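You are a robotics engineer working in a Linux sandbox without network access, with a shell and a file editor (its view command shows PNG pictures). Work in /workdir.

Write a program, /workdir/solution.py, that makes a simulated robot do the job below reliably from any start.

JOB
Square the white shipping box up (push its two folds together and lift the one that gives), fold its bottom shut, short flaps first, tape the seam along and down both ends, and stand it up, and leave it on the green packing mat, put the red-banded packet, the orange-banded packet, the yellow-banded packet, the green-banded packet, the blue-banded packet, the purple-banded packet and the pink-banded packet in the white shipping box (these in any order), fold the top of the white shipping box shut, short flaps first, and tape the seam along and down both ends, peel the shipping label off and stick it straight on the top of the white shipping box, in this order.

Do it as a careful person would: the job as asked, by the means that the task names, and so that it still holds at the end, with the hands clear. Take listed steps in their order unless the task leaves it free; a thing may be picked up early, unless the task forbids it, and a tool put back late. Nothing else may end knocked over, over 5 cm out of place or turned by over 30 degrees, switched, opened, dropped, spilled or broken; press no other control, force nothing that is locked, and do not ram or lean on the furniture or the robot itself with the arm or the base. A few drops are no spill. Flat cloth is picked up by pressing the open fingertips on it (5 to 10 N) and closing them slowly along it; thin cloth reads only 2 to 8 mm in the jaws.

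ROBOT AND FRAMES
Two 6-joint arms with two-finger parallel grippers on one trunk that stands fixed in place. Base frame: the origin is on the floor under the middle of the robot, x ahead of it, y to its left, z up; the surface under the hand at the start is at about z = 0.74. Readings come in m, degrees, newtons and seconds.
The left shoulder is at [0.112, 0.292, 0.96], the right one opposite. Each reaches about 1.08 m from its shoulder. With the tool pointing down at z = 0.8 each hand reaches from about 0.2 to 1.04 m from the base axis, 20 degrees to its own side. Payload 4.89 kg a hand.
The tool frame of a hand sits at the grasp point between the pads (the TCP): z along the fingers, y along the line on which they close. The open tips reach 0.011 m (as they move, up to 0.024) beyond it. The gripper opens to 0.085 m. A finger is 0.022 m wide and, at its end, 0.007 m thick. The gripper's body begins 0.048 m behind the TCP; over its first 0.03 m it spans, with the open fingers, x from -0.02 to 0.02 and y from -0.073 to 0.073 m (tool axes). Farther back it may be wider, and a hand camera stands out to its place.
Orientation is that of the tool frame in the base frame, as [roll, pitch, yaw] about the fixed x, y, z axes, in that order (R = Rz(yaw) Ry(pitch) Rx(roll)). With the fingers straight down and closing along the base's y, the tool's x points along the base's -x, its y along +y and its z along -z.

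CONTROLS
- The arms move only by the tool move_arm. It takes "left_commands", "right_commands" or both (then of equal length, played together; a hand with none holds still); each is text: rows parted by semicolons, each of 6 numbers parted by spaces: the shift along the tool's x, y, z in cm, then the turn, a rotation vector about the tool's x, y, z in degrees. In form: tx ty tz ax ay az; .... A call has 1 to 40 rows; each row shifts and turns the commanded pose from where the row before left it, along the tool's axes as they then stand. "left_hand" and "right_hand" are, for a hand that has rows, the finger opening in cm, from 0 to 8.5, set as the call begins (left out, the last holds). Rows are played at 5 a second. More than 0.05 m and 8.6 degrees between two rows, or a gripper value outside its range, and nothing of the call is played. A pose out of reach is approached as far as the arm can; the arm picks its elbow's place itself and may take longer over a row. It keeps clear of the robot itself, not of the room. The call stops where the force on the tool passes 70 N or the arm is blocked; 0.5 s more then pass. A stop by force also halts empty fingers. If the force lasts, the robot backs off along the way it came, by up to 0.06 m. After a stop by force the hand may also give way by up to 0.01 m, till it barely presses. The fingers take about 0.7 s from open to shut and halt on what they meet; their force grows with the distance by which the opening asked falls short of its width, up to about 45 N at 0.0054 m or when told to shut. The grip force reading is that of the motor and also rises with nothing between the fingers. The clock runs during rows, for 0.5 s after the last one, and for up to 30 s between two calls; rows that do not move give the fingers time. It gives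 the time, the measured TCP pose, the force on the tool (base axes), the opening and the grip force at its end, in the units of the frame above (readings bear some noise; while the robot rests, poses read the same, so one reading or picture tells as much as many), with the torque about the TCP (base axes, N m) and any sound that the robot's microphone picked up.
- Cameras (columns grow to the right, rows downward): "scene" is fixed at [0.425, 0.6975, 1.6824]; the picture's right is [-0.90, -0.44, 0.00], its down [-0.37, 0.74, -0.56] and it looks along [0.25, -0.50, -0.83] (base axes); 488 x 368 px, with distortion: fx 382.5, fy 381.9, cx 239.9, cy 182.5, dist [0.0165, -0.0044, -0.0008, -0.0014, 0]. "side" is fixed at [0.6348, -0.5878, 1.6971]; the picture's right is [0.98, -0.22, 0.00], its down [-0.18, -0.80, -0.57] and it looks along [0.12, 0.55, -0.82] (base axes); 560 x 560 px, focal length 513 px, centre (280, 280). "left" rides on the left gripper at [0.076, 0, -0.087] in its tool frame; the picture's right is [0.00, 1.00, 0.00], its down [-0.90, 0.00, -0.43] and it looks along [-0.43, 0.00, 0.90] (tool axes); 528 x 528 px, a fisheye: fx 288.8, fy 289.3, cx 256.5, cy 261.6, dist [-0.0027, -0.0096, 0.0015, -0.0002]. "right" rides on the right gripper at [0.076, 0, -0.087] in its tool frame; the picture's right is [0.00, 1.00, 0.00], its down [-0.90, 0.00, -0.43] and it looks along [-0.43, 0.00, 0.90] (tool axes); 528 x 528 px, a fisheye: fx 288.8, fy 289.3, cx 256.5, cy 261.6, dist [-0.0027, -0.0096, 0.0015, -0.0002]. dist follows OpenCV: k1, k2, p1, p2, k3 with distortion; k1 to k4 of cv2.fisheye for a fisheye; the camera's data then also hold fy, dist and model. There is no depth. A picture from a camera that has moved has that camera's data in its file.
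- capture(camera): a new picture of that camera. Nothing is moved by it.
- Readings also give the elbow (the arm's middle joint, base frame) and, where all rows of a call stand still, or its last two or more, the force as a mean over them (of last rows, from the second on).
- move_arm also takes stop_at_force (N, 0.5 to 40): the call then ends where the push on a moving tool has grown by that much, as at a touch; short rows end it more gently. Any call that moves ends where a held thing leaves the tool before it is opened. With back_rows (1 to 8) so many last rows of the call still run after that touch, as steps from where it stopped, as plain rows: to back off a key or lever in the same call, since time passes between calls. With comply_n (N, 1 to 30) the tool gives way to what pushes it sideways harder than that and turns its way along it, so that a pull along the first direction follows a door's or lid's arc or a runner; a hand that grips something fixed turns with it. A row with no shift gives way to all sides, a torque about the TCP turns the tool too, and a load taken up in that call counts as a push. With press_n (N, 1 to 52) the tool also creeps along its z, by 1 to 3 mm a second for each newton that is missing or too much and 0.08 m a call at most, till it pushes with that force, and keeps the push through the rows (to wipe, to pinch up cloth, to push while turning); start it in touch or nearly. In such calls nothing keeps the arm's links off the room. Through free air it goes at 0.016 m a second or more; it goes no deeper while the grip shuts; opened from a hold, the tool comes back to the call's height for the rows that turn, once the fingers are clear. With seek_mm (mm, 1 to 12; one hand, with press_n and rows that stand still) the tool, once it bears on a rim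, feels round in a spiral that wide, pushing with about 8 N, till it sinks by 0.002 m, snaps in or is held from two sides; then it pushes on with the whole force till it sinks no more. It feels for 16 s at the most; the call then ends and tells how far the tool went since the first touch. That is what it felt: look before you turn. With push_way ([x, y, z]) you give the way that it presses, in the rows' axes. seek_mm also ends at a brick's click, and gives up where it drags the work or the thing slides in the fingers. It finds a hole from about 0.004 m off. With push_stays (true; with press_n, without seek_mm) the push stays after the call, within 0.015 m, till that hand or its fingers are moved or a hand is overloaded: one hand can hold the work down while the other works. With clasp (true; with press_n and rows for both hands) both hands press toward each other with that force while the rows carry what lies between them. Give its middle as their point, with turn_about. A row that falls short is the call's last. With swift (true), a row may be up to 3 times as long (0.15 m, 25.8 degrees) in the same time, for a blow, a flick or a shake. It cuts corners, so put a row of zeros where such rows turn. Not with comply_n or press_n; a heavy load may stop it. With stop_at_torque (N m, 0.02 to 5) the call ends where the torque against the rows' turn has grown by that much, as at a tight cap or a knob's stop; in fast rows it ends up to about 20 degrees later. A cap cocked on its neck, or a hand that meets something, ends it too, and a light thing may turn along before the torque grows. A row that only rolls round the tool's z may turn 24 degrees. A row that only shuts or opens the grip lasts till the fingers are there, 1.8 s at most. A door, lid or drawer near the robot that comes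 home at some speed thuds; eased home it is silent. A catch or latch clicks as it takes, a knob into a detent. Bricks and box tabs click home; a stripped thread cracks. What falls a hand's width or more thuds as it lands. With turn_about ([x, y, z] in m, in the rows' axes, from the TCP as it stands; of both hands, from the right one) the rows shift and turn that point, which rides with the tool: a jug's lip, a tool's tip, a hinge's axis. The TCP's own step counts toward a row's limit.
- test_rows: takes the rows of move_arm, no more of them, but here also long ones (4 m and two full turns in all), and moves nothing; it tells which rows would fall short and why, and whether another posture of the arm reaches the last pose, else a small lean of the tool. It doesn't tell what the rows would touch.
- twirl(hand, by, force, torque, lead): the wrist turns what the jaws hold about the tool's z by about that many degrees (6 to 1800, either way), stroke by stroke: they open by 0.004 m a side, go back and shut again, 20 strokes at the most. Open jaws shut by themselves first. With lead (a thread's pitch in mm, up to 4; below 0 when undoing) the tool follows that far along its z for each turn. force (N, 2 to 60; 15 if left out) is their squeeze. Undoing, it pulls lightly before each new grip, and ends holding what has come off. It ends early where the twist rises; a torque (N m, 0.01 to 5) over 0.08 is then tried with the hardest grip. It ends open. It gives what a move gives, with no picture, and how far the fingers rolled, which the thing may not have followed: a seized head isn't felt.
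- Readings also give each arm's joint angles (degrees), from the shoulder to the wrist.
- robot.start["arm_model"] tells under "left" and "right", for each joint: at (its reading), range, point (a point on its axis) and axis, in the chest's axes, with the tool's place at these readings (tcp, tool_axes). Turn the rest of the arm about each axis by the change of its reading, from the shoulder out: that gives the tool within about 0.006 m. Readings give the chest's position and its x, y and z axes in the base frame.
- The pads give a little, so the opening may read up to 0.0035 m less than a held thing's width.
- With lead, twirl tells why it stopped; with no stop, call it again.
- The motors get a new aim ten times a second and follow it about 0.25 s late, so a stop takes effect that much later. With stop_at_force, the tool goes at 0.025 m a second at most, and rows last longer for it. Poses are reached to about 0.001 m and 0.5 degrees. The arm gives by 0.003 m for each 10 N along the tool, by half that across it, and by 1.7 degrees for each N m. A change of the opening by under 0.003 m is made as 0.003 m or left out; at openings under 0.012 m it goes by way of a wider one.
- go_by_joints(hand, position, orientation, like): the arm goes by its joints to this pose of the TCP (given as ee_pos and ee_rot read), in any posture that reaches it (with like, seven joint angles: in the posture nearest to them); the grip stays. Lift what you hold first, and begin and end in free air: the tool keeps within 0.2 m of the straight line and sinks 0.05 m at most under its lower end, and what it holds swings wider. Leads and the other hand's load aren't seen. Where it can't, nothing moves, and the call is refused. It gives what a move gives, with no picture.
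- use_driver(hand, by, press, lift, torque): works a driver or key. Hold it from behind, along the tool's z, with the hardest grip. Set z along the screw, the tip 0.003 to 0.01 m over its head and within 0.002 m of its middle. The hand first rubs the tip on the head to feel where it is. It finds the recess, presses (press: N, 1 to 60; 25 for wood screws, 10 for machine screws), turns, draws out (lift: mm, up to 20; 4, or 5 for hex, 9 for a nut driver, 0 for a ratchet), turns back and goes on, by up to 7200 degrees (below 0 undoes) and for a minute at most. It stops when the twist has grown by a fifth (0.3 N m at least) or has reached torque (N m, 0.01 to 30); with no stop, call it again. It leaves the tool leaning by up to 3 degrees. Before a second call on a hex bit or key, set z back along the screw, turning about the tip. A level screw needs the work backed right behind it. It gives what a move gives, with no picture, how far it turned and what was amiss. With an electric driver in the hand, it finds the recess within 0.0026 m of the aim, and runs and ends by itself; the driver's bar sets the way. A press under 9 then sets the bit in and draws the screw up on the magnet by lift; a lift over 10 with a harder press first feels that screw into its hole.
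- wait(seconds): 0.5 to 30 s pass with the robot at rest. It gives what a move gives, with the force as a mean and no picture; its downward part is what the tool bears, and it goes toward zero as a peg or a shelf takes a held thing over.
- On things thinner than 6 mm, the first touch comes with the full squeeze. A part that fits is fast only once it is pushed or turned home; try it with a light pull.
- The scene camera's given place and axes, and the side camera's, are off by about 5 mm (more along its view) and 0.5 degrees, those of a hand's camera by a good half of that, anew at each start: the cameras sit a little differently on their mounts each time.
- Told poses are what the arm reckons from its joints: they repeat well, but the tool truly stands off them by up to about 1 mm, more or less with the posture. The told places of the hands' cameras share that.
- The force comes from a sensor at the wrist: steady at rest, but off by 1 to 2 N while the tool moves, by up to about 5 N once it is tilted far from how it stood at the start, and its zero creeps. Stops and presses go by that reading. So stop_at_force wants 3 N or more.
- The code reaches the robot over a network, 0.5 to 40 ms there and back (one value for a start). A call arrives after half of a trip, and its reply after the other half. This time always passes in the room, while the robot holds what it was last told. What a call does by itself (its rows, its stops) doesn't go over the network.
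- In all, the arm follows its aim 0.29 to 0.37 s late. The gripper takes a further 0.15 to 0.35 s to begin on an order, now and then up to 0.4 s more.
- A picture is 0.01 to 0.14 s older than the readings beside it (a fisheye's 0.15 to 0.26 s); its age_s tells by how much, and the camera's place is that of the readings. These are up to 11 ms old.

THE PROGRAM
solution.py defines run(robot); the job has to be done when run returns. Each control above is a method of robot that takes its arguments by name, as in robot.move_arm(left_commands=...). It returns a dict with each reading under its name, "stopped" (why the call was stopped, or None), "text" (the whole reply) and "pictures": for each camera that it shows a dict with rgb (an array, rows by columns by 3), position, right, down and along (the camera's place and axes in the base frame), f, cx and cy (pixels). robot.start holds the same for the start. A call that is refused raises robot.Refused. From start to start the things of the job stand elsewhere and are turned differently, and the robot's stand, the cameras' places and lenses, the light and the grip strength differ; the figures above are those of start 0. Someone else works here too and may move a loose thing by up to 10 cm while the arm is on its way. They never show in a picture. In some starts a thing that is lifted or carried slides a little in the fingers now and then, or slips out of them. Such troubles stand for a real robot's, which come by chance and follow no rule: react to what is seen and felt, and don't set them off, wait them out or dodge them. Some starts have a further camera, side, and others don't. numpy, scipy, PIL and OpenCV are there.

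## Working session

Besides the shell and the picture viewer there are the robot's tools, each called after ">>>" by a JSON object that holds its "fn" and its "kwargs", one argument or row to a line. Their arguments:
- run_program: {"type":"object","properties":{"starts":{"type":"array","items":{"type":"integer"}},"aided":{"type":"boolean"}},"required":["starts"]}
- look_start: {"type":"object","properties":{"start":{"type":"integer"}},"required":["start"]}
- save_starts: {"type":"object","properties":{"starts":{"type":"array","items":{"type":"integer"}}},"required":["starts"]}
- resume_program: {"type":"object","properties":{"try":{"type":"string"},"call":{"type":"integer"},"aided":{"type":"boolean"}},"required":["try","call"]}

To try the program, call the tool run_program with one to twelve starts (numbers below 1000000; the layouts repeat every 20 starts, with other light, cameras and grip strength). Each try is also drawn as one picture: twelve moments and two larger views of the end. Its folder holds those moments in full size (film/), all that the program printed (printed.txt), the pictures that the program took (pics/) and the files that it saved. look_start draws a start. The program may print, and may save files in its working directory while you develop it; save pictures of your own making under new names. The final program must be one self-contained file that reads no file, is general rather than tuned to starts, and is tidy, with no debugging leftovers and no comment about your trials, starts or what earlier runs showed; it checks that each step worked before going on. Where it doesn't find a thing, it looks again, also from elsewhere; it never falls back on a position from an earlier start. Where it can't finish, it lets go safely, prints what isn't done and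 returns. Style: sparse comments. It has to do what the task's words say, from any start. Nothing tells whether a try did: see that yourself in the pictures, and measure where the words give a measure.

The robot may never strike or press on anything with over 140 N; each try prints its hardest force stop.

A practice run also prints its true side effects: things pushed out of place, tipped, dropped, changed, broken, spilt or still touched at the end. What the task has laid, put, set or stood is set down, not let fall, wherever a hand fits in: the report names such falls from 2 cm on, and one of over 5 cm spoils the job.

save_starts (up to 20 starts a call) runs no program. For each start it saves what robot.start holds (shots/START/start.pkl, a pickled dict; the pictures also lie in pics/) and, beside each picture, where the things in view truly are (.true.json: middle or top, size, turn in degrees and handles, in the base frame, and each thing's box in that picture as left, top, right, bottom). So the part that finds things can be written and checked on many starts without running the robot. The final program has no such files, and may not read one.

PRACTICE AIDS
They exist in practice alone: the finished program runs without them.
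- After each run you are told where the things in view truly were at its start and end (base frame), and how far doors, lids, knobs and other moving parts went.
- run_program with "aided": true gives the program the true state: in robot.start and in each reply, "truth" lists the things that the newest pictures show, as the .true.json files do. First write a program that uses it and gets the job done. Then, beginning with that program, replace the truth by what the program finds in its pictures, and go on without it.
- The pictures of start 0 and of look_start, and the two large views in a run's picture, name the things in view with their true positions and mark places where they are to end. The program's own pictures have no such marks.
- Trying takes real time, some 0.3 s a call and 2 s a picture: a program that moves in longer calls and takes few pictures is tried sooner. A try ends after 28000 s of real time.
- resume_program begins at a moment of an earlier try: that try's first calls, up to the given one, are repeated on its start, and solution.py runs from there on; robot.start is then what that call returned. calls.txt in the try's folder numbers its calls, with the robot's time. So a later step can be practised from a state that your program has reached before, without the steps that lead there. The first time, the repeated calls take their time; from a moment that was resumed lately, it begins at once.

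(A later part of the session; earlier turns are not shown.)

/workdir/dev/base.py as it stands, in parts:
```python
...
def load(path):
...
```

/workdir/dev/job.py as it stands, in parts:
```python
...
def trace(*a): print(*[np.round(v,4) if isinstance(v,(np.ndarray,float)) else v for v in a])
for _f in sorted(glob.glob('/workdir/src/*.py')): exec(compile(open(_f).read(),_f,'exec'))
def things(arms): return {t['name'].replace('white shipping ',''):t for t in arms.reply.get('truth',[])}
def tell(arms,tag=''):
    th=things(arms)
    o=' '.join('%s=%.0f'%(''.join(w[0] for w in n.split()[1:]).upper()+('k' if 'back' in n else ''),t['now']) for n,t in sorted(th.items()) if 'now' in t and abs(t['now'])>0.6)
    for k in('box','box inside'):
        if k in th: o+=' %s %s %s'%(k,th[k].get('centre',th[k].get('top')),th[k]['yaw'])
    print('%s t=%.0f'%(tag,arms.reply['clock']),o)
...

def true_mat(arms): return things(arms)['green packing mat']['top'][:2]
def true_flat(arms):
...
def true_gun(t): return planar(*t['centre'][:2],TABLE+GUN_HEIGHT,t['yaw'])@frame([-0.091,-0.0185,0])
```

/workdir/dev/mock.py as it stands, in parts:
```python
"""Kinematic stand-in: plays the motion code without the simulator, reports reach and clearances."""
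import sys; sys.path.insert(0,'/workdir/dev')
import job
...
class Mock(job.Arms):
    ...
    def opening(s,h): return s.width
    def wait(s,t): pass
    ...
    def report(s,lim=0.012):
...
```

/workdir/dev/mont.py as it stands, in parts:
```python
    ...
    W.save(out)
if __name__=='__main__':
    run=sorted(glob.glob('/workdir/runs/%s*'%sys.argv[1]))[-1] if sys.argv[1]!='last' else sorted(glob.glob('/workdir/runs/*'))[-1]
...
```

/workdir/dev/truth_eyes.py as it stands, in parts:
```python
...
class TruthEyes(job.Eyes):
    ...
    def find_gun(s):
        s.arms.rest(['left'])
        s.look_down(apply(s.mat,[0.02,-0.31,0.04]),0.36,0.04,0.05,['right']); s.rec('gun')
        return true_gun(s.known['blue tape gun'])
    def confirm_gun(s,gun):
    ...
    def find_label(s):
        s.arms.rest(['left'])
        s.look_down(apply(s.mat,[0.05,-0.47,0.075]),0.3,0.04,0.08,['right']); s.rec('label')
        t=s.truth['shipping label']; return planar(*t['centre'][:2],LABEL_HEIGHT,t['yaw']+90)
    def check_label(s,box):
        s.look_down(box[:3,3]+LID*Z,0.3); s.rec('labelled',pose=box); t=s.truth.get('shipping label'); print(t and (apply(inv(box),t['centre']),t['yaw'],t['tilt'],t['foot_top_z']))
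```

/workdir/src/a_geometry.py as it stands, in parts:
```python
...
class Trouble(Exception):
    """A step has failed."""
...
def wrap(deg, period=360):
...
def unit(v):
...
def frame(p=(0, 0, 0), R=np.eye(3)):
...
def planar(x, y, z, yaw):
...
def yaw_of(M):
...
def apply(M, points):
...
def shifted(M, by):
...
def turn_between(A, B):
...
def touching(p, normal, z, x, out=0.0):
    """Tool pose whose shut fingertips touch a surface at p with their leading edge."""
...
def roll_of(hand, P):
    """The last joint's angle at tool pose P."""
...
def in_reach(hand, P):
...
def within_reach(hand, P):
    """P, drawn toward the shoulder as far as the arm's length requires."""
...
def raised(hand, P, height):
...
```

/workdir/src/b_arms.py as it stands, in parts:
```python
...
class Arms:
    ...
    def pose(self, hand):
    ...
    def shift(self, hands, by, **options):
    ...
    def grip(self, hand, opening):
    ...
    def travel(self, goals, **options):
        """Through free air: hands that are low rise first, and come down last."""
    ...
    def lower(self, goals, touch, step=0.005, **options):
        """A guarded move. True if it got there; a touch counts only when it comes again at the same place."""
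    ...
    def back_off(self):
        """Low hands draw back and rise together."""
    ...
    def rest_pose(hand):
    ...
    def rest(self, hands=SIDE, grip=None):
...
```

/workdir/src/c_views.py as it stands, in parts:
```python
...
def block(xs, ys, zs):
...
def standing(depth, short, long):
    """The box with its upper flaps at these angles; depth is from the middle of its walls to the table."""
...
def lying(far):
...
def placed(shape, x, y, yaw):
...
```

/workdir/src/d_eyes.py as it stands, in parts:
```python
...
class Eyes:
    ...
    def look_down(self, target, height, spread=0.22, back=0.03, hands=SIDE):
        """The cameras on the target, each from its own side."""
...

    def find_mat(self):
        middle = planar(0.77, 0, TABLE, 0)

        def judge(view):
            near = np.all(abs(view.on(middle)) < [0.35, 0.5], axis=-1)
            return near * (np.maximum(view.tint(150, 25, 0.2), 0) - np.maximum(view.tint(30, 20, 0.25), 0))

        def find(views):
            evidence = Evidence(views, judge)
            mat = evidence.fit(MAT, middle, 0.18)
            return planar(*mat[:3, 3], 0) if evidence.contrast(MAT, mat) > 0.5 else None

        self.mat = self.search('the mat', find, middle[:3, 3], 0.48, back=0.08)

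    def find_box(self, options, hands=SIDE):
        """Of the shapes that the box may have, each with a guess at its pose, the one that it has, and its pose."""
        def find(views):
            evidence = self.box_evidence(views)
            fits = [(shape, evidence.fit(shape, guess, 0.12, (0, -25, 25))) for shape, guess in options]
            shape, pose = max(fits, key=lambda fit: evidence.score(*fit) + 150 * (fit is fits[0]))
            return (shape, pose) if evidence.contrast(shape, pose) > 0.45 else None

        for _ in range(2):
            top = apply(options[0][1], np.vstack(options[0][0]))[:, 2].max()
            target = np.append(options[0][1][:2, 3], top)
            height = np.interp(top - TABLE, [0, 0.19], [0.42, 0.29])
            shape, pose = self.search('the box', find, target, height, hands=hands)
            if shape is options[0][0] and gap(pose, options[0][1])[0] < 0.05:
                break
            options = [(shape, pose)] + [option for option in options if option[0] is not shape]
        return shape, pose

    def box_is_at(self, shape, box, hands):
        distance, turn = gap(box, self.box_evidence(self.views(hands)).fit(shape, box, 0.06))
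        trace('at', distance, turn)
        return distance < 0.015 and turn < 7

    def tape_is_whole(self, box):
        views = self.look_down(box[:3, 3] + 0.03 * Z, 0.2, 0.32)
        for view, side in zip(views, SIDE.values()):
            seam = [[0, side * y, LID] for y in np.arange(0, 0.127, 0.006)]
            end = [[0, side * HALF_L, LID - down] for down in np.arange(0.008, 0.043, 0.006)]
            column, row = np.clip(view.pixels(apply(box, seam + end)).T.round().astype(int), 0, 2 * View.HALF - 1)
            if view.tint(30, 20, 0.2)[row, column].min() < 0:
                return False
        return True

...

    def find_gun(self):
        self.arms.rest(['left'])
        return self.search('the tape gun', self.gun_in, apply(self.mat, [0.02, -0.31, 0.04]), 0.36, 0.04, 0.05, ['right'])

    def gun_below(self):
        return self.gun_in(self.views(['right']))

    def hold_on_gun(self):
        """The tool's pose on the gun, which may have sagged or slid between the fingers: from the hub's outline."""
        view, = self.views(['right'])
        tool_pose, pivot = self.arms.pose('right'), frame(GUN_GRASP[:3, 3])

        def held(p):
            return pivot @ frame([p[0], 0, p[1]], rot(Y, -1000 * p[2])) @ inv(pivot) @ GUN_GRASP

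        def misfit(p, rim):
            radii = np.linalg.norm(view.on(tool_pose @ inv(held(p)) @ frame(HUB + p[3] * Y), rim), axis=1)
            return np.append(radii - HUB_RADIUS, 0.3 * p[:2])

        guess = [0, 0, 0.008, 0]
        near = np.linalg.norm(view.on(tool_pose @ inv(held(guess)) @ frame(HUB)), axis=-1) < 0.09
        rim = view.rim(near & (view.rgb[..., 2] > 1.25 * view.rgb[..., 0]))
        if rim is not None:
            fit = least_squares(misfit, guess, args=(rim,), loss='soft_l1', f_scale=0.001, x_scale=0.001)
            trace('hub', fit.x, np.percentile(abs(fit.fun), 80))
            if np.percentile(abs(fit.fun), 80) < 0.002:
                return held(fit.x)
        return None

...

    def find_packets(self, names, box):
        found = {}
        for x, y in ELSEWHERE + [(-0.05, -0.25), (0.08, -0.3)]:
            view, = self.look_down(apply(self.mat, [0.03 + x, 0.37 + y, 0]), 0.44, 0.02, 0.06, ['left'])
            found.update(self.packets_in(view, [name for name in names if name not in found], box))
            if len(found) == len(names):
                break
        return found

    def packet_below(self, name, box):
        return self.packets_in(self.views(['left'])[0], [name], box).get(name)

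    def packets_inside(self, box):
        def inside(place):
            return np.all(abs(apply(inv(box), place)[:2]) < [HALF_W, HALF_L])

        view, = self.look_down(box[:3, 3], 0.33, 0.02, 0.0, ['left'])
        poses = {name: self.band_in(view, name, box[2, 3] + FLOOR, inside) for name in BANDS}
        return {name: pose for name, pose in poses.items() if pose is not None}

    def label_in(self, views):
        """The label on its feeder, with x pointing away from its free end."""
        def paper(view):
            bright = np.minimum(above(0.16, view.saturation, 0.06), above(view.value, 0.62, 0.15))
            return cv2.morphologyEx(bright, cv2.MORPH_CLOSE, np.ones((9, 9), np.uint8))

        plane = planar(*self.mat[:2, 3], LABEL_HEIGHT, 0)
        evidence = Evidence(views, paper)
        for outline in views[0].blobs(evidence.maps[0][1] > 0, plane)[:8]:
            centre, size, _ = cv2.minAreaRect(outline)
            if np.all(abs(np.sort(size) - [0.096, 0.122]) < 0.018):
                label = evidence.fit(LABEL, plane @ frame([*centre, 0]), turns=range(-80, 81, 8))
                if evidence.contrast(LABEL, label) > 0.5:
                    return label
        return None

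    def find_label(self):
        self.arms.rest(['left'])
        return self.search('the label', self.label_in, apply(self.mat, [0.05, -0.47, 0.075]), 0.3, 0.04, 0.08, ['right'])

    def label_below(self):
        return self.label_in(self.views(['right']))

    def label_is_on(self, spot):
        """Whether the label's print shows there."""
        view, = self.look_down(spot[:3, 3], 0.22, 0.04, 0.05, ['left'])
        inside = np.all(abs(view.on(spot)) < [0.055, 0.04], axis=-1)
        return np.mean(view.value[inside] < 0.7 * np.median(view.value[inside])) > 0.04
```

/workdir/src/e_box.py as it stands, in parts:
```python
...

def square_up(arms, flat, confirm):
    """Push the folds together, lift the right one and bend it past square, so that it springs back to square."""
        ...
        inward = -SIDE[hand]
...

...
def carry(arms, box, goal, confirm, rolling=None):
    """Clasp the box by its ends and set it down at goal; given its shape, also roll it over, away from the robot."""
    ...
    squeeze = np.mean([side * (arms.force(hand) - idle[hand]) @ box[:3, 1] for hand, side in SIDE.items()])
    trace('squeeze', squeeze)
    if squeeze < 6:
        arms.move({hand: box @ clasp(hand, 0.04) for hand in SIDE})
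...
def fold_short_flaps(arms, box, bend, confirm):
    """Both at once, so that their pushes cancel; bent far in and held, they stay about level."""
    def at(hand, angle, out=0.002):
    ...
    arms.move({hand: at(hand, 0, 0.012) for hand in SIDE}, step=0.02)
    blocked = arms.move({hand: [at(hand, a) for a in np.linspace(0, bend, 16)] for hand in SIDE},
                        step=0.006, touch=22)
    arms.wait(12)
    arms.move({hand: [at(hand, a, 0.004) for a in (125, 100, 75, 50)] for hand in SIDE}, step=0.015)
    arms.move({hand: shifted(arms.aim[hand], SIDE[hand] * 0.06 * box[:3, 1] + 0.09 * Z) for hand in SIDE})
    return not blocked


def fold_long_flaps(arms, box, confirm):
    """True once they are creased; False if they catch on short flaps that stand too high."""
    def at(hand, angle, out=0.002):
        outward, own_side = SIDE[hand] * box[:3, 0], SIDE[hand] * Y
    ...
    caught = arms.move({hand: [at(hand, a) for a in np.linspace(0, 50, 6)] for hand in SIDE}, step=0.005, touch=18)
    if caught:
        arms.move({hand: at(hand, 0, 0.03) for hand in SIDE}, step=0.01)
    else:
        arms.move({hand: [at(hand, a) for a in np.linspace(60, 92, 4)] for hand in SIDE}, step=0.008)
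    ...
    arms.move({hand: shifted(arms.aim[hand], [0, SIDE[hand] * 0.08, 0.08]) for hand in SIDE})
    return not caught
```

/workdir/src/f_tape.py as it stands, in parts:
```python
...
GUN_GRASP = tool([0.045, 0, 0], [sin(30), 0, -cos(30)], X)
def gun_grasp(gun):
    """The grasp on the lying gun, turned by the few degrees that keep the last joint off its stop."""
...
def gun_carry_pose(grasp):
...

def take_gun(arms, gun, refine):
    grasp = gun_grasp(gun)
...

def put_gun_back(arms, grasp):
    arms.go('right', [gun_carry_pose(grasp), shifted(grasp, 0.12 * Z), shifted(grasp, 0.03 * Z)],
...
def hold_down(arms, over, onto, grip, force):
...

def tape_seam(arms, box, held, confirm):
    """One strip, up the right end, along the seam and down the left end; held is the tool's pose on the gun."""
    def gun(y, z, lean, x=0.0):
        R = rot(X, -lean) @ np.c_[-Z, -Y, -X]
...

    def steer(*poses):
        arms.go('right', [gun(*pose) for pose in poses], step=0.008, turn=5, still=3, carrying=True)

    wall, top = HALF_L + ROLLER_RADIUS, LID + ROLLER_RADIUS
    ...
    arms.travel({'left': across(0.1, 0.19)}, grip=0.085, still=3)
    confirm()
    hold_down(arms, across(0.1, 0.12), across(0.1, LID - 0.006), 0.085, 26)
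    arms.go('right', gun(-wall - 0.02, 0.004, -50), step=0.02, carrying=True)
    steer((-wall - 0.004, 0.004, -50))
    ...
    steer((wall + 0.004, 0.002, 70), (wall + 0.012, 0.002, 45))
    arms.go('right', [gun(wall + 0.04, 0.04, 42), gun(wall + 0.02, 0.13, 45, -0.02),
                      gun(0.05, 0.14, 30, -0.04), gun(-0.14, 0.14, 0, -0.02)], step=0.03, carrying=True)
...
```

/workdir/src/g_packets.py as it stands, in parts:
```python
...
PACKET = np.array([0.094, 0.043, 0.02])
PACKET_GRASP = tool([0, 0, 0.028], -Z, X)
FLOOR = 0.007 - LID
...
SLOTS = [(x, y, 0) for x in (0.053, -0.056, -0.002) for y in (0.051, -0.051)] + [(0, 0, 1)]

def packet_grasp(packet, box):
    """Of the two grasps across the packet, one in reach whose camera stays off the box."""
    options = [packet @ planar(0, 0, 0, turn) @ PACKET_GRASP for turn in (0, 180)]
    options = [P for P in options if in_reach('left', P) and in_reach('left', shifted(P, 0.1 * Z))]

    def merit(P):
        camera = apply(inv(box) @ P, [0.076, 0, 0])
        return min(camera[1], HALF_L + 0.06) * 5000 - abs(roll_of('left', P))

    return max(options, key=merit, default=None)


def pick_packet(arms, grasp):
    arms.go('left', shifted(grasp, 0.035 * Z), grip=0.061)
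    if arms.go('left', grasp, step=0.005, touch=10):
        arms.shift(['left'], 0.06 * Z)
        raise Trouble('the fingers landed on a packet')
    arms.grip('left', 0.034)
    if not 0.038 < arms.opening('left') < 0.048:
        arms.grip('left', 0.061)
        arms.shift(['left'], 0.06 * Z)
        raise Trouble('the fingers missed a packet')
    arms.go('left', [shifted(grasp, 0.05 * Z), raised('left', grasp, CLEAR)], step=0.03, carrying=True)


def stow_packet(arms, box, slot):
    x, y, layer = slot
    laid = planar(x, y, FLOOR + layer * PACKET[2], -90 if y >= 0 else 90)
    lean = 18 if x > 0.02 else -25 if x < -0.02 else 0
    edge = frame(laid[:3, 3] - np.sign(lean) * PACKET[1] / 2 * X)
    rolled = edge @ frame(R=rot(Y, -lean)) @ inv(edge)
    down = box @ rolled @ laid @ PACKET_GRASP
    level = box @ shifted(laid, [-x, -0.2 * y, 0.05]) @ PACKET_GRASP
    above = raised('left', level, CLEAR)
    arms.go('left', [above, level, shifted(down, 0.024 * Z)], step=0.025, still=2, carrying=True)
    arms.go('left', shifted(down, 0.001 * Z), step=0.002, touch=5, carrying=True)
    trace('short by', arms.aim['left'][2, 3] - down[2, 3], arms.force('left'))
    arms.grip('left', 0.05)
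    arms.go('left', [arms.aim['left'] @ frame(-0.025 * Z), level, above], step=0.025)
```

```bash
cd /workdir && python3 - <<'E'
s=open('src/f_tape.py').read()
a=s.index("def take_gun("); b=s.index("def put_gun_back(")
s=s[:a]+'''def grip_gun(arms, gun, look):
    grasp = gun_grasp(gun)
    arms.travel({'left': arms.rest_pose('left'), 'right': gun_carry_pose(grasp)})
    arms.go('right', shifted(grasp, 0.12 * Z), grip=0.085, still=3)
    seen = look()
    if seen is None or gap(seen, gun)[0] > 0.03:
        raise Trouble('the tape gun has moved')
    grasp = gun_grasp(seen)
    arms.go('right', shifted(grasp, 0.05 * Z), grip=0.055, still=2)
    if not arms.lower({'right': grasp}, 15):
        raise Trouble('the fingers landed on the tape gun')
    arms.grip('right', 0)
    if not 0.016 < arms.opening('right') < 0.027:
        arms.grip('right', 0.055)
        raise Trouble('the fingers missed the handle of the tape gun')
    return grasp


def lift_gun(arms, grasp):
    arms.go('right', [shifted(grasp, 0.12 * Z), gun_carry_pose(grasp)], step=0.025, carrying=True)


'''+s[b:]
s=s.replace('''def tape_seam(arms, box, held, confirm):
    """One strip, up the right end, along the seam and down the left end; held is the tool's pose on the gun."""
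    def gun(''','''def tape_seam(arms, box, hold_on_gun, confirm):
    """One strip, up the right end, along the seam and down the left end."""
    held = GUN_GRASP

    def measure():
        nonlocal held
        held = hold_on_gun()
        if held is None:
            raise Trouble('the tape gun does not sit in the hand as it should')

    def gun(''')
s=s.replace('''    def steer(*poses):
''','''    def steer(*poses):
        measure()
''')
s=s.replace('''    confirm()
    hold_down(arms, across''','''    confirm()
    measure()
    hold_down(arms, across''')
open('src/f_tape.py','w').write(s)

s=open('src/g_packets.py').read()
a=s.index("def packet_grasp(")
s=s[:a]+'''def packet_grasp(packet, box):
    """Of the two grasps across the packet, one that is in reach and keeps the hand off the box."""
    def room(P):
        outline = apply(inv(box) @ P, block((-0.04, 0.04), (-0.06, 0.06), [0]).tolist() + [[0.1, 0, 0]])
        return np.max(abs(outline[:, :2]) - [HALF_W, HALF_L], axis=1).min()

    options = [packet @ planar(0, 0, 0, turn) @ PACKET_GRASP for turn in (0, 180)]
    options = [P for P in options if in_reach('left', P) and in_reach('left', shifted(P, 0.1 * Z)) and room(P) > 0.003]
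    return max(options, key=lambda P: 5000 * min(room(P), 0.04) - abs(roll_of('left', P)), default=None)


def drag_packet(arms, packet, goal, confirm):
    """Draw a packet that can't be grasped where it lies toward goal, under a fingertip."""
    way = unit((goal - packet[:3, 3]) * [1, 1, 0])
    lean = unit(packet[:2, 3] - [0.06, 0.42]) * 0.65 if np.hypot(*packet[:2, 3] - [0.06, 0.42]) > 0.8 else -0.4 * way[:2]

    def finger(height):
        return touching(packet[:3, 3] + (PACKET[2] + height) * Z, Z, [*lean, -1], -X)

    arms.travel({'left': within_reach('left', finger(0.1))}, grip=0, still=3)
    confirm()
    hold_down(arms, finger(0.02), finger(0), 0, 6)
    arms.shift(['left'], min(0.16, (goal - packet[:3, 3]) @ way) * way, step=0.012)
    arms.shift(['left'], 0.08 * Z)


def grip_packet(arms, grasp):
    arms.go('left', shifted(grasp, 0.035 * Z), grip=0.061)
    if not arms.lower({'left': grasp}, 10):
        raise Trouble('the fingers landed on a packet')
    arms.grip('left', 0.034)
    if not 0.038 < arms.opening('left') < 0.048:
        arms.grip('left', 0.061)
        raise Trouble('the fingers missed a packet')


def put_packet_back(arms, grasp):
    arms.travel({'left': shifted(grasp, 0.03 * Z)}, step=0.025, carrying=True)
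    arms.go('left', grasp, step=0.003, touch=6)
    arms.grip('left', 0.061)
    arms.shift(['left'], 0.08 * Z)


def stow_packet(arms, box, slot, confirm):
    """Beside a wall the hand leans inward; a packet that lands on its neighbour is tried again farther out."""
    x, y, layer = slot
    laid = planar(x, y, FLOOR + layer * PACKET[2], -90 if y >= 0 else 90)
    lean = 18 if x > 0.02 else -25 if x < -0.02 else 0
    edge = frame(laid[:3, 3] - np.sign(lean) * PACKET[1] / 2 * X)
    rolled = edge @ frame(R=rot(Y, -lean)) @ inv(edge)
    down = box @ rolled @ laid @ PACKET_GRASP
    level = box @ shifted(laid, [-x, -0.2 * y, 0.05]) @ PACKET_GRASP
    over = raised('left', level, CLEAR)
    arms.go('left', [shifted(arms.aim['left'], 0.05 * Z), raised('left', arms.aim['left'], CLEAR), over],
            step=0.025, still=3, carrying=True)
    confirm()
    if not arms.lower({'left': level}, 15, carrying=True):
        raise Trouble('the packet met something on its way into the box')
    for out in (0, 0.007, 0.014):
        goal = shifted(down, np.sign(y) * out * box[:3, 1])
        arms.go('left', shifted(goal, 0.024 * Z), step=0.025, still=2, carrying=True)
        arms.lower({'left': shifted(goal, 0.001 * Z)}, 5, step=0.002, carrying=True)
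        trace('short by', arms.aim['left'][2, 3] - down[2, 3]) if arms.aim['left'][2, 3] - down[2, 3] > 0.003 else 0
        if arms.aim['left'][2, 3] < goal[2, 3] + 0.008:
            break
    if not arms.holds('left'):
        raise Trouble('the packet slipped out of the fingers')
    arms.grip('left', 0.05)
    return [arms.aim['left'] @ frame(-0.025 * Z), level, over]


'''
open('src/g_packets.py','w').write(s)

s=open('src/h_label.py').read()
s=s.replace('''def peel_label(arms, label):
    arms.travel({'right': pinch(label, -0.11, 0.12, 22)}, grip=0.022)
''','''def peel_label(arms, label, look):
    arms.travel({'right': pinch(label, -0.11, 0.12, 22)}, grip=0.022, still=3)
    seen = look()
    trace('label hover', None if seen is None else gap(seen, label))
    if seen is None or gap(seen, label)[0] > 0.018:
        raise Trouble('the label has moved')
''')
s=s.replace('''    if arms.go('right', pinch(label, -0.046, 0.004, 22), step=0.005, touch=5):''','''    if not arms.lower({'right': pinch(label, -0.046, 0.004, 22)}, 5):''')
import re
s=re.sub(r"    trace\('(laid|pinned|let go)'.*\n","",s)
open('src/h_label.py','w').write(s)

open('src/z_job.py','w').write('''# ---------------------------------------------------------------- the job

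class Job:
    def __init__(self, robot):
        self.arms = Arms(robot)
        self.eyes = Eyes(self.arms)
        self.shape, self.box = FLAT, None
        self.doubted = None
        self.gun_home = None

    def attempt(self, action, *arguments):
        """False, with the hands drawn back, if the action ran into trouble."""
        try:
            action(*arguments)
            return True
        except Trouble as trouble:
            print('Setback:', trouble)
            self.arms.back_off()
            return False

    def spot(self, shape, dx, dy, yaw=0):
        return placed(shape, self.eyes.mat[0, 3] + dx, self.eyes.mat[1, 3] + dy, yaw)

    def locate(self, *options):
        self.shape, self.box = self.eyes.find_box([*options, (self.shape, self.box)])

    def confirm(self, hands=SIDE):
        """A last look before the hands go down. A doubt that a full look has settled doesn't count again."""
        settled = self.doubted is not None and gap(self.doubted, self.box)[0] < 0.006
        if not settled and not self.eyes.box_is_at(self.shape, self.box, hands):
            self.doubted = self.box
            raise Trouble('the box has moved')
        self.doubted = None

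    def bring(self, dx, dy, yaw=0, distance=0.02, turn=5):
        """Have the box at that place on the mat."""
        goal = self.spot(self.shape, dx, dy, yaw)
        for _ in range(5):
            if np.all(np.less(gap(self.box, goal), (distance, turn))):
                return
            if self.attempt(drag_flat if self.shape is FLAT else carry, self.arms, self.box, goal, self.confirm):
                self.box = goal
            self.locate()
        raise Trouble('the box could not be brought into place')

    def advance(self, place, action, shape, goal=None):
        """Act on the box at that place until it is seen in the new shape."""
        for _ in range(4):
            self.bring(*place)
            self.attempt(action)
            self.locate((shape, self.box if goal is None else goal))
            if self.shape is shape:
                return
        raise Trouble('the box did not come into shape')

    def roll_over(self, shape, dx, dy):
        goal = self.spot(shape, dx, dy)
        self.advance((dx, dy, 0, 0.11, 15), lambda: carry(self.arms, self.box, goal, self.confirm, self.shape), shape, goal)

    def toward_middle(self, depth):
        return np.clip(-self.eyes.mat[1, 3], -0.01 if depth == LID else -0.04, 0.04)

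    def askew(self, depth):
        """The place for the long flaps and the tape, where both arms have room."""
        return -0.06, self.toward_middle(depth), 45 + (self.eyes.mat[:2, 3] - [0.75, 0]) @ [-20, 30]

    def square(self):
        self.eyes.find_mat()
        self.box = self.spot(FLAT, 0, 0)
        self.locate()
        tube = lying(OPEN_END)
        self.advance((-0.06, -0.005, 0, 0.012, 4), lambda: square_up(self.arms, self.box, self.confirm),
                     tube, self.spot(tube, -0.06, 0.088))
        self.roll_over(standing(OPEN_END, 0, 0), -0.06, self.toward_middle(OPEN_END))

    def fold(self, depth, bend):
        half_shut, creased = standing(depth, 88, 0), standing(depth, 90, 50)
        for _ in range(3):
            self.advance((-0.06, self.toward_middle(depth), 0, 0.045, 10),
                         lambda: fold_short_flaps(self.arms, self.box, bend, self.confirm), half_shut)
            self.bring(*self.askew(depth))
            self.attempt(fold_long_flaps, self.arms, self.box, self.confirm)
            self.locate((creased, self.box))
            if self.shape is creased:
                return
        raise Trouble('the long flaps do not close')

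    def take_gun(self):
        grasp = grip_gun(self.arms, self.eyes.find_gun(), self.eyes.gun_below)
        if self.gun_home is None:
            self.gun_home = grasp
        lift_gun(self.arms, grasp)

    def return_gun(self):
        for _ in range(4):
            if self.gun_home is None:
                return
            if self.arms.holds('right') or self.attempt(self.take_gun):
                self.arms.rest(['left'])
                if self.attempt(put_gun_back, self.arms, self.gun_home):
                    self.gun_home = None
        raise Trouble('the tape gun could not be put back')

    def tape(self, depth):
        shut = standing(depth, 90, 90)
        for _ in range(4):
            self.bring(*self.askew(depth), 0.025, 8)
            if self.attempt(self.take_gun):
                self.attempt(tape_seam, self.arms, self.box, self.eyes.hold_on_gun, lambda: self.confirm(['left']))
            self.return_gun()
            self.locate((shut, self.box))
            if self.shape is shut:
                self.bring(*((-0.04, 0) if depth == LID else (-0.07, 0.02)))
                if self.eyes.tape_is_whole(self.box):
                    return
        raise Trouble('the tape does not cover the seam and both ends')

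    def stand_up(self):
        self.roll_over(lying(LID), -0.055, 0.03)
        self.roll_over(standing(LID, 0, 0), -0.06, 0.025)

    def pack_one(self, name, packet, slots, waiting):
        def confirm():
            seen = self.eyes.packet_below(name, self.box)
            if seen is None or np.linalg.norm((seen - packet)[:2, 3]) > 0.025:
                raise Trouble('the %s-banded packet has moved' % name)
            return seen

        grasp = packet_grasp(packet, self.box)
        if grasp is not None:
            self.arms.travel({'left': shifted(grasp, 0.1 * Z)}, grip=0.061, still=3)
            packet = confirm()
            grasp = packet_grasp(packet, self.box)
        if grasp is None:
            drag_packet(self.arms, packet, apply(self.eyes.mat, [0, 0.4, 0]), lambda: None)
            return
        grip_packet(self.arms, grasp)
        try:
            way_out = stow_packet(self.arms, self.box, slots[0], lambda: self.confirm(['left']))
        except Trouble:
            self.arms.wait(1)
            if self.arms.holds('left'):
                put_packet_back(self.arms, grasp)
            raise
        slots.pop(0)
        waiting.remove(name)
        self.arms.go('left', way_out, step=0.025)

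    def pack(self):
        slots, waiting, packets = list(SLOTS), list(BANDS), {}
        for _ in range(3 * len(BANDS)):
            if not waiting:
                return self.locate()
            self.bring(-0.06, 0.02, 0, 0.03, 8)
            self.arms.rest(['right'])
            packets = packets or self.eyes.find_packets(waiting, self.box)
            if not packets:
                inside = self.eyes.packets_inside(self.box)
                waiting = [name for name in waiting if name not in inside]
                if waiting:
                    break
                continue
            name = min(packets, key=lambda name: packets[name][0, 3])
            if not self.attempt(self.pack_one, name, packets.pop(name), slots, waiting):
                self.locate()
        raise Trouble('not in the box: the packets banded ' + ', '.join(waiting))

    def stick_label(self):
        peel_label(self.arms, self.eyes.find_label(), self.eyes.label_below)
        seen = self.eyes.find_box([(self.shape, self.box)], ['left'])[1]
        if np.any(np.greater(gap(seen, self.box), (0.01, 4))):
            self.box = seen
        self.arms.rest(['left'])
        lay_label(self.arms, self.box @ LABEL_SPOT)

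    def label(self):
        for _ in range(3):
            self.bring(-0.04, 0)
            self.attempt(self.stick_label)
            self.locate()
            if self.eyes.label_is_on(self.box @ LABEL_SPOT):
                return self.bring(-0.04, 0, 0, 0.045, 30)
        raise Trouble('the label is not on the box')

    def steps(self):
        return [('square the box up', self.square),
                ('fold its bottom shut', lambda: self.fold(OPEN_END, 147)),
                ('tape its bottom', lambda: self.tape(OPEN_END)),
                ('stand it up', self.stand_up),
                ('put the packets in', self.pack),
                ('fold its top shut', lambda: self.fold(LID, 144)),
                ('tape its top', lambda: self.tape(LID)),
                ('stick the label on', self.label)]

    def retire(self):
        """Whatever a hand still holds is set down first."""
        self.arms.back_off()
        for hand in SIDE:
            if self.arms.holds(hand):
                self.arms.go(hand, shifted(self.arms.aim[hand], (TABLE - self.arms.aim[hand][2, 3]) * Z), step=0.005, touch=6)
                self.arms.grip(hand, 0.06)
        self.arms.rest(grip=0.085)


def run(robot):
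    job = Job(robot)
    steps = job.steps()
    try:
        while steps:
            steps[0][1]()
            steps.pop(0)
    except Trouble as trouble:
        print('Given up: %s. Not done: %s.' % (trouble, ', '.join(name for name, _ in steps)))
    job.attempt(job.retire)
''')
s=open('src/h_label.py').read()
s=s.replace("def pinch(","LABEL_SPOT = planar(0.036, 0, LID, 90)\n\n\ndef pinch(",1)
open('src/h_label.py','w').write(s)
s=open('src/e_box.py').read()
s=s.replace("    trace('squeeze', squeeze)\n","")
s=s.replace('''    blocked = arms.move({hand: [at(hand, a) for a in np.linspace(0, bend, 16)] for hand in SIDE},
                        step=0.006, touch=22)
''','''    blocked = arms.move({hand: [at(hand, a) for a in np.linspace(0, bend, 16)] for hand in SIDE}, step=0.006, touch=22)
    trace('BLOCKED short') if blocked else 0
''').replace("    return not blocked\n","")
s=s.replace('''    """True once they are creased; False if they catch on short flaps that stand too high."""
''','''    """Both at once. They catch on short flaps that stand too high."""
''').replace("    return not caught\n","    if caught:\n        raise Trouble('the long flaps caught on the short ones')\n")
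open('src/e_box.py','w').write(s)
E
cat > dev/watch.py <<'E'
"""Runs the real program; with aid, compares what it saw with the truth and logs the pictures. Nothing of it steers."""
import job,pickle,time
from job import *
LOG=[]; S=dict(truth={},ids=[],n=0,job=None); ERR={}
def clock(): return round(S['job'].arms.reply['clock'])
def say(*a): print(clock(),*a)
job.trace=lambda *a: LOG.append(dict(kind='trace',a=a)) if a[0] in('hub','at') else say(*[np.round(v,4) if isinstance(v,(np.ndarray,float,tuple)) else v for v in a])
def err(k,v,lim,*more):
    v=np.array(v,float); ERR[k]=np.maximum(ERR.get(k,0),abs(v))
    if np.any(abs(v)>lim): say('OFF',k,v.round(1),*more,'pic',[i[0] for i in S['ids']])
def d(p,q,per=360): return [*((p-q)[:2,3]*1000),wrap(yaw_of(p)-yaw_of(q),per)]
def tbox(shape):
    t=S['truth'].get('box inside')
    if t is None: return None
    M=placed(shape,*t['top'][:2],wrap(t['yaw']+90,180))
    if shape is FLAT: return M@frame([0.045,-0.085,0])
    if len(shape)==1: return M@frame([0.045 if shape[0][:,0].max()>0.1 else -0.045,0,0])
    return M
def angles(): return ' '.join('%s=%.0f'%(''.join(w[0] for w in n.split()[1:]),t['now']) for n,t in sorted(S['truth'].items()) if 'now' in t and abs(t['now'])>3 and abs(t['now']-90)>1.5)
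class Robot:
    def __init__(s,r): s.r=r; s.start=r.start; s.Refused=r.Refused; s.calls=0; s.heard=[]
    def __getattr__(s,n):
        def f(**k):
            s.calls+=1; r=getattr(s.r,n)(**k)
            if n=='capture':
                S['truth'].update({t['name'].replace('white shipping ',''):t for t in r.get('truth',[])}); S['ids'].append((s.calls,k['camera'],S['job'].arms.opening(k['camera'])))
            for h in re.findall(r'heard: (.*)',r.get('text','')):
                s.heard.append(h)
                if not re.match('rip|snap',h): say('heard',h[:60],'call',s.calls)
            return r
        return f
def hook(cls,name,after,before=None):
    f=getattr(cls,name)
    def g(s,*a,**k):
        if before: before(s,*a)
        r=f(s,*a,**k); after(s,r,*a)
        if name!='views': LOG.append(dict(kind=name,ids=S['ids'],truth=S['truth'],mat=S['job'].eyes.mat,args=[x for x in a if isinstance(x,(np.ndarray,list,str)) and not(isinstance(x,list) and x and isinstance(x[0],View))],result=r))
        return r
    setattr(cls,name,g)
tp=lambda t: planar(*t['centre'][:2],TABLE,t['yaw'])
def fresh(s,*a): S['truth']={}; S['ids']=[]
def a_box(s,r,options,*a):
    b=tbox(r[0]); an=angles()
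    if b is not None: err('box',d(r[1],b),[8,8,3.5])
    if r[0] is not options[0][0]: say('OTHER SHAPE',an,'pic',[i[0] for i in S['ids']])
    elif an!=S.get('an') and an: S['line'].append(an)
    S['an']=an
def a_at(s,r,shape,box,*a):
    b=tbox(shape)
    if not r or (b is not None and gap(b,box)[0]>0.009): say('box_is_at',r,'true off',b is not None and np.round(d(b,box)),'pic',[i[0] for i in S['ids']])
def a_gun(s,r,*a):
    t=S['truth'].get('blue tape gun')
    if r is None: say('no gun',[i[0] for i in S['ids']])
    elif t: err('gun',d(r,true_gun(t)),[6,6,3])
def a_hold(s,r):
    t=S['truth'].get('blue tape gun')
    if r is None: say('no hold',[i[0] for i in S['ids']]); return
    G=s.arms.pose('right')@inv(r); sag=turn_between(GUN_GRASP,r)[1]
    S['line'].append('sag%.0f'%-sag) if abs(sag-S.get('sag',99))>2.5 else 0; S['sag']=sag
    if t: err('hold',(apply(inv(G),t['centre'])-[0.091,0.0175,0])*1000,[5,5,5])
def a_packet(s,r,name,*a):
    t=S['truth'].get(name+'-banded packet')
    if r is None: say('no packet',name,t and t['centre'],[i[0] for i in S['ids']])
    elif t: err('packet',[*apply(inv(tp(t)),r[:3,3])[:2]*1000,d(r,tp(t),180)[2]],[4.5,7,9],name)
def a_packets(s,r,names,*a):
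    if len(r)<len(names): say('packets missing',set(names)-set(r))
def a_label(s,r,*a):
    t=S['truth'].get('shipping label')
    if t: err('label',d(r,tp(t),90),[5,5,3])
def a_on(s,r,spot):
    t=S['truth'].get('shipping label'); b=tbox(S['job'].shape); b=S['job'].box if b is None else b
    say('label on',r,t and ((apply(inv(b),t['centre'])*1000).round(),round(wrap(t['yaw']-yaw_of(b),180),1),t['tilt'],t['foot_top_z']))
hook(Eyes,'views',lambda *a:0,fresh); hook(Eyes,'find_box',a_box); hook(Eyes,'box_is_at',a_at); hook(Eyes,'gun_below',a_gun); hook(Eyes,'find_gun',a_gun)
hook(Eyes,'hold_on_gun',a_hold); hook(Eyes,'packet_below',a_packet); hook(Eyes,'find_packets',a_packets); hook(Eyes,'find_label',a_label); hook(Eyes,'label_is_on',a_on)
hook(Eyes,'label_below',lambda *a:0); hook(Eyes,'find_mat',lambda *a:0); hook(Eyes,'packets_inside',lambda s,r,*a:say('inside',list(r)))
hook(Eyes,'tape_is_whole',lambda s,r,*a: r or say('TAPE NOT WHOLE',[i[0] for i in S['ids']]))
_init,_steps,_attempt=Job.__init__,Job.steps,Job.attempt
def init(s,robot): _init(s,robot); S['job']=s
def steps(s):
    def w(n,f):
        def g():
            S['line']=[]; S['sag']=99; c=s.arms.robot.calls
            try: f()
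            finally: S['all'].append('%s@%d[%s]'%(n.split()[0],c,'; '.join(S['line']))); pickle.dump(LOG,open('log.pkl','wb'))
        return n,g
    return [w(*x) for x in _steps(s)]
def attempt(s,*a):
    r=_attempt(s,*a)
    if not r: say('  (call %d)'%s.arms.robot.calls)
    return r
Job.__init__,Job.steps,Job.attempt=init,steps,attempt
_grip=job.lift_gun
def lift(arms,g): S['grip']=round(arms.reply['right_grip_force']); _grip(arms,g)
job.lift_gun=lift
def run(robot):
    S['all']=[]; R=Robot(robot)
    try: job.run(R)
    finally: print(' '.join(S['all'])); print('grip',S.get('grip'),'t',clock(),'calls',R.calls,' '.join('%s%s'%(k,v.round().astype(int)) for k,v in ERR.items()))
E
cat > solution.py <<'E'
import sys; sys.path.insert(0,'/workdir/dev')
from watch import run
E
cat > dev/mockrun.py <<'E'
import sys; sys.path.insert(0,'/workdir/dev')
from mock import *
import json,glob
job.trace=lambda *a:None
SAG=float(sys.argv[1]); pv=frame(GUN_GRASP[:3,3]); HELD=pv@frame(R=rot(Y,-SAG))@inv(pv)@GUN_GRASP
class Fake(job.Eyes):
    def views(s,h): pass
    def find_mat(s): s.look_down(np.array([0.77,0,TABLE]),0.48,back=0.08)
    def find_box(s,c,hands=SIDE):
        shape,g=c[0]; top=g[2,3]+np.vstack(shape)[:,2].max()
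        s.look_down(np.array([*g[:2,3],top]),np.interp(top-TABLE,[0,0.19],[0.42,0.29]),hands=hands); return c[0]
    def box_is_at(s,*a): return True
    def find_gun(s): s.arms.rest(['left']); s.look_down(apply(s.mat,[0.02,-0.31,0.04]),0.36,0.04,0.05,['right']); s.arms.width=0.022; return s.gun_below()
    def gun_below(s): return s.mat@frame([-0.078,-0.327,GUN_HEIGHT])
    def hold_on_gun(s): return HELD
    def tape_is_whole(s,box): s.look_down(box[:3,3]+0.03*Z,0.2,0.32); return True
    def find_packets(s,names,box):
        s.arms.width=0.043; s.look_down(apply(s.mat,[0.03,0.37,0]),0.44,0.02,0.06,['left'])
        return {n:s.P[n] for n in names}
    def packet_below(s,n,box): return s.P[n]
    def find_label(s): s.arms.rest(['left']); s.look_down(apply(s.mat,[0.05,-0.47,0.075]),0.3,0.04,0.08,['right']); return s.label_below()
    def label_below(s): t=s.T['shipping label']; return planar(*t['centre'][:2],LABEL_HEIGHT,t['yaw']+90)
    def label_is_on(s,spot): s.look_down(spot[:3,3],0.22,0.04,0.05,['left']); return True
class M2(Mock):
    def force(s,h): s.ticks+=1; return SIDE[h]*np.array([-5,10.,0])*s.n
    def holds(s,h): return True
    def move(s,*a,**k): s.n+=1; return super().move(*a,**k)
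orig={n:getattr(job,n) for n in 'carry drag_flat square_up fold_short_flaps fold_long_flaps grip_gun lift_gun tape_seam put_gun_back drag_packet grip_packet stow_packet peel_label lay_label'.split()}
for st in map(int,sys.argv[2:]):
    T={}
    for f in glob.glob(f'/workdir/shots/{st}/pics/*.true.json'):
        for t in json.load(open(f))['things']: T[t['name']]=t
    mat=T['green packing mat']['top'][:2]
    J=Job.__new__(Job); J.arms=a=M2(mat); J.eyes=Fake(a); J.eyes.T=T; J.eyes.mat=planar(*mat,TABLE,0); J.shape=FLAT; J.doubted=J.gun_home=None
    J.eyes.P={n:planar(*T[n+'-banded packet']['centre'][:2],TABLE,T[n+'-banded packet']['yaw']) for n in BANDS}
    def wrapfn(name):
        f=orig[name]
        def g(*x,**k):
            a.tag=a.step+'/'+name
            if name=='tape_seam': a.gun=HELD
            r=f(*x,**k); a.gun=None; a.tag=a.step+('packet' if 'packet' in name else '')
            if name=='drag_packet':
                p=x[1]; w=(x[2]-p[:3,3])*[1,1,0]; print('  drag',p[:2,3]); p[:3,3]+=unit(w)*min(0.16,np.linalg.norm(w))
            return r
        setattr(job,name,g)
    for n in orig: wrapfn(n)
    for (name,f),short in zip(J.steps(),'sq fb tb up packet ft tt label'.split()):
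        a.step=a.tag=short; f()
    print(st,mat,' '.join(r for r in a.report(0.004) if 'gun:feeder' not in r and 'back:feeder' not in r and 'square_up' not in r))
E
time (python3 dev/mockrun.py 14 7 8 & python3 dev/mockrun.py 0 19 4; wait)
```

```text
  drag [0.976 0.345]
  drag [1.066 0.378]
7 [0.848, 0.05] tb/tape_seam:reach=-23(right) tb/tape_seam:arms=1(elb/w2) up/carry:reach=-3(right) ft/carry:gun=-1(right kn) tt/tape_seam:reach=-13(right) tt/tape_seam:arms=-7(elb/w2) tt/carry:gun=1(right kn) label:arms=-42(w2/cam2)
8 [0.698, -0.1] label:arms=-45(w2/cam2)
  drag [1.005 0.343]
  drag [1.019 0.257]
19 [0.798, -0.05] label:arms=-44(w2/cam2)
  drag [1.006 0.329]
4 [0.798, 0.0] label:arms=-43(w2/cam2)
real	0m14.078s
user	0m25.703s
sys	0m0.413s
```

```bash
cd /workdir && cat > /tmp/t.py <<'E'
import sys; sys.path.insert(0,'/workdir/dev')
from mock import *
job.trace=lambda *a:None
pv=frame(GUN_GRASP[:3,3])
class M(Mock):
    def note(s,k,v,why=''):
        r=apply(inv(s.box)@s.aim['right']@inv(s.gun),ROLLER) if s.gun is not None else [0,0,0]
        super().note(k,v,why+'@%.2f,%.2f'%(r[1],r[2]))
def test(mat,depth,dx,dy,yaw,sag):
    H=pv@frame(R=rot(Y,-sag))@inv(pv)@GUN_GRASP
    a=M(mat); a.tag='seam'; box=placed(standing(depth,90,50),mat[0]+dx,mat[1]+dy,yaw); a.box=box
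    g=gun_grasp(planar(mat[0]-0.078,mat[1]-0.327,TABLE+GUN_HEIGHT,0)); a.aim['right']=gun_carry_pose(g); a.gun=H
    tape_seam(a,box,lambda:H,lambda:None)
    return ' '.join(r[5:] for r in a.report(0.008))
if __name__=='__main__':
  for mat in([.848,.05],[.848,.1],[.848,-.1]):
    for depth in(OPEN_END,LID):
      dy=np.clip(-mat[1], -0.01 if depth == LID else -0.04, 0.04); yaw=45+(np.array(mat)-[.75,0])@[-20,30]
      for dx,dyaw in((-0.06,0),(-0.085,0),(-0.085,-6)):
        print(mat,depth,dx,round(yaw+dyaw),test(mat,depth,dx,dy,yaw+dyaw,14))
E
python3 /tmp/t.py; python3 -c "
import json,glob
print(sorted(set(tuple(t['top'][:2]) for s in range(20) for t in json.load(open(glob.glob(f'/workdir/shots/{s}/pics/*scene.true.json')[0]))['things'] if 'mat' in t['name'])))"
```

```text
[0.848, 0.05] 0.1365 -0.06 45 reach=-23(right@-0.17,0.00) arms=1(elb/w2@0.17,0.10)
[0.848, 0.05] 0.1365 -0.085 45 arms=1(elb/w2@0.17,0.10)
[0.848, 0.05] 0.1365 -0.085 39 arms=-42(elb/w2@0.17,0.10)
[0.848, 0.05] 0.0525 -0.06 45 reach=-13(right@-0.17,0.00) arms=-7(elb/w2@0.17,0.13)
[0.848, 0.05] 0.0525 -0.085 45 arms=0(elb/w2@0.17,0.13)
[0.848, 0.05] 0.0525 -0.085 39 arms=-42(elb/w2@0.17,0.13)
[0.848, 0.1] 0.1365 -0.06 46 reach=-37(right@-0.17,0.00) arms=-17(elb/w2@0.17,0.10)
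[0.848, 0.1] 0.1365 -0.085 46 reach=-7(right@-0.17,0.00) arms=-19(elb/w2@0.17,0.13)
[0.848, 0.1] 0.1365 -0.085 40 arms=-60(elb/w2@0.17,0.13)
[0.848, 0.1] 0.0525 -0.06 46 reach=-31(right@-0.17,0.00) arms=-18(elb/w2@0.17,0.13)
[0.848, 0.1] 0.0525 -0.085 46 reach=0(right@-0.17,0.00) arms=-12(up/w2@0.17,0.13)
[0.848, 0.1] 0.0525 -0.085 40 arms=-51(up/w2@0.17,0.13)
[0.848, -0.1] 0.1365 -0.06 40 
[0.848, -0.1] 0.1365 -0.085 40 
[0.848, -0.1] 0.1365 -0.085 34 arms=-31(elb/w2@0.18,0.07)
[0.848, -0.1] 0.0525 -0.06 40 
[0.848, -0.1] 0.0525 -0.085 40 
[0.848, -0.1] 0.0525 -0.085 34 arms=-35(elb/w2@0.17,0.13)
[(0.698, -0.1), (0.698, 0.0), (0.698, 0.05), (0.698, 0.1), (0.748, -0.1), (0.748, -0.05), (0.748, 0.0), (0.748, 0.05), (0.798, -0.05), (0.798, 0.0), (0.798, 0.05), (0.848, 0.05)]
```

```bash
cd /workdir && cat > /tmp/t2.py <<'E'
exec(open('/tmp/t.py').read().split("if __name__")[0])
src=open('/workdir/src/f_tape.py').read()
old="[gun(wall + 0.04, 0.04, 42), gun(wall + 0.02, 0.13, 45, -0.02),"
for new in (old,"[gun(wall + 0.04, 0.04, 42), gun(wall + 0.01, 0.11, 35, -0.02),","[gun(wall + 0.035, 0.04, 40), gun(wall + 0.01, 0.11, 30, 0),","[gun(wall + 0.04, 0.04, 42), gun(wall + 0.01, 0.11, 45, 0),")[int(sys.argv[1])::2]:
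  exec(src.replace(old,new),job.__dict__); tape_seam=job.tape_seam; out=[new]
  for mat in([.848,.05],[.798,.05],[.698,-.1],[.698,.1]):
    for sag in(0,14):
      depth=LID
      dy=np.clip(-mat[1], -0.01 if depth == LID else -0.04, 0.04); yaw=45+(np.array(mat)-[.75,0])@[-20,30]
      r=test(mat,depth,-0.06-0.25*max(0,mat[0]-.75),dy,yaw,sag)
      if r: out.append('  %s %s %s'%(mat,sag,r))
  print('\n'.join(out))
E
python3 /tmp/t2.py 0 & python3 /tmp/t2.py 1; wait
```

```text
[gun(wall + 0.04, 0.04, 42), gun(wall + 0.02, 0.13, 45, -0.02),
  [0.848, 0.05] 14 arms=0(elb/w2@0.17,0.13)
  [0.698, 0.1] 0 poster=-1(right roll@-0.17,0.00) arms=-2(up/w2@0.15,0.05)
  [0.698, 0.1] 14 poster=-1(right roll@-0.17,0.00) arms=-50(up/w3@0.15,0.05)
[gun(wall + 0.035, 0.04, 40), gun(wall + 0.01, 0.11, 30, 0),
  [0.698, 0.1] 0 poster=-1(right roll@-0.17,0.00) arms=-2(up/w2@0.15,0.05)
  [0.698, 0.1] 14 poster=-1(right roll@-0.17,0.00) arms=-50(up/w3@0.15,0.05)
[gun(wall + 0.04, 0.04, 42), gun(wall + 0.01, 0.11, 35, -0.02),
  [0.698, 0.1] 0 poster=-1(right roll@-0.17,0.00) arms=-2(up/w2@0.15,0.05)
  [0.698, 0.1] 14 poster=-1(right roll@-0.17,0.00) arms=-50(up/w3@0.15,0.05)
[gun(wall + 0.04, 0.04, 42), gun(wall + 0.01, 0.11, 45, 0),
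  [0.698, 0.1] 0 poster=-1(right roll@-0.17,0.00) arms=-2(up/w2@0.15,0.05)
  [0.698, 0.1] 14 poster=-1(right roll@-0.17,0.00) arms=-50(up/w3@0.15,0.05)
```

```bash
cd /workdir && sed -i 's/gun(wall + 0.02, 0.13, 45, -0.02),/gun(wall + 0.01, 0.12, 38, -0.01),/' src/f_tape.py && cat > /tmp/t3.py <<'E'
exec(open('/tmp/t.py').read().split("if __name__")[0])
import re
def margin(mat,depth,dx,dy,yaw):
    w=(9,'')
    for sag in(0,15):
        for k,v in re.findall(r'(\w+)=(-?\d+)',test(mat,depth,dx,dy,yaw,sag)): w=min(w,(int(v),k[0]))
    return '%4d%-1s'%w
for mat in([.698,.1],[.698,-.1],[.848,.05],[.748,.05])[int(sys.argv[1])::2]:
  o=[str(mat)]
  for depth in(LID,OPEN_END):
    dy=np.clip(-mat[1], -0.01 if depth == LID else -0.04, 0.04)
    for dx in(-0.06,-0.085):
      o.append('%s %s '%(depth,dx)+' '.join('%d:'%y+margin(mat,depth,dx,dy,y) for y in(40,44,48,52,56,60)))
  print('\n'.join(o))
E
time (python3 /tmp/t3.py 0 & python3 /tmp/t3.py 1; wait)
```

```text
[0.698, -0.1]
0.0525 -0.06 40:   9  44:   9  48:   2p 52: -10p 56: -21p 60: -31p
0.0525 -0.085 40:   9  44:   9  48:   9  52:   9  56:   1p 60:  -9p
0.1365 -0.06 40:   3a 44:   9  48:   9  52:   9  56:   9  60:  -9r
0.1365 -0.085 40:  -6a 44:   9  48:   9  52:   9  56:   9  60:   9 
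[0.748, 0.05]
0.0525 -0.06 40: -10a 44:  -3a 48:   2p 52: -10p 56: -21p 60: -47r
0.0525 -0.085 40: -20a 44: -16a 48:  -7a 52:   8a 56:   1p 60: -16r
0.1365 -0.06 40: -20a 44:  -7a 48:   9  52:   9  56: -23r 60: -62r
0.1365 -0.085 40: -28a 44: -19a 48:  -1a 52:   9  56:   9  60: -32r
[0.698, 0.1]
0.0525 -0.06 40: -47a 44: -53a 48: -53a 52: -45a 56: -23a 60: -31p
0.0525 -0.085 40: -61a 44: -65a 48: -74a 52: -60a 56: -34a 60:  -9p
0.1365 -0.06 40: -52a 44: -57a 48: -49a 52: -30a 56:  -1a 60:  -1r
0.1365 -0.085 40: -67a 44: -68a 48: -61a 52: -37a 56:  -6a 60:   9 
[0.848, 0.05]
0.0525 -0.06 40: -17a 44: -12r 48: -52r 52: -91r 56:-130r 60:-169r
0.0525 -0.085 40: -13a 44:   9  48: -21r 52: -60r 56:-100r 60:-139r
0.1365 -0.06 40: -19a 44: -23r 48: -64r 52:-104r 56:-143r 60:-182r
0.1365 -0.085 40: -16a 44:   9  48: -33r 52: -73r 56:-113r 60:-152r
real	0m47.812s
user	1m23.715s
sys	0m6.530s
```

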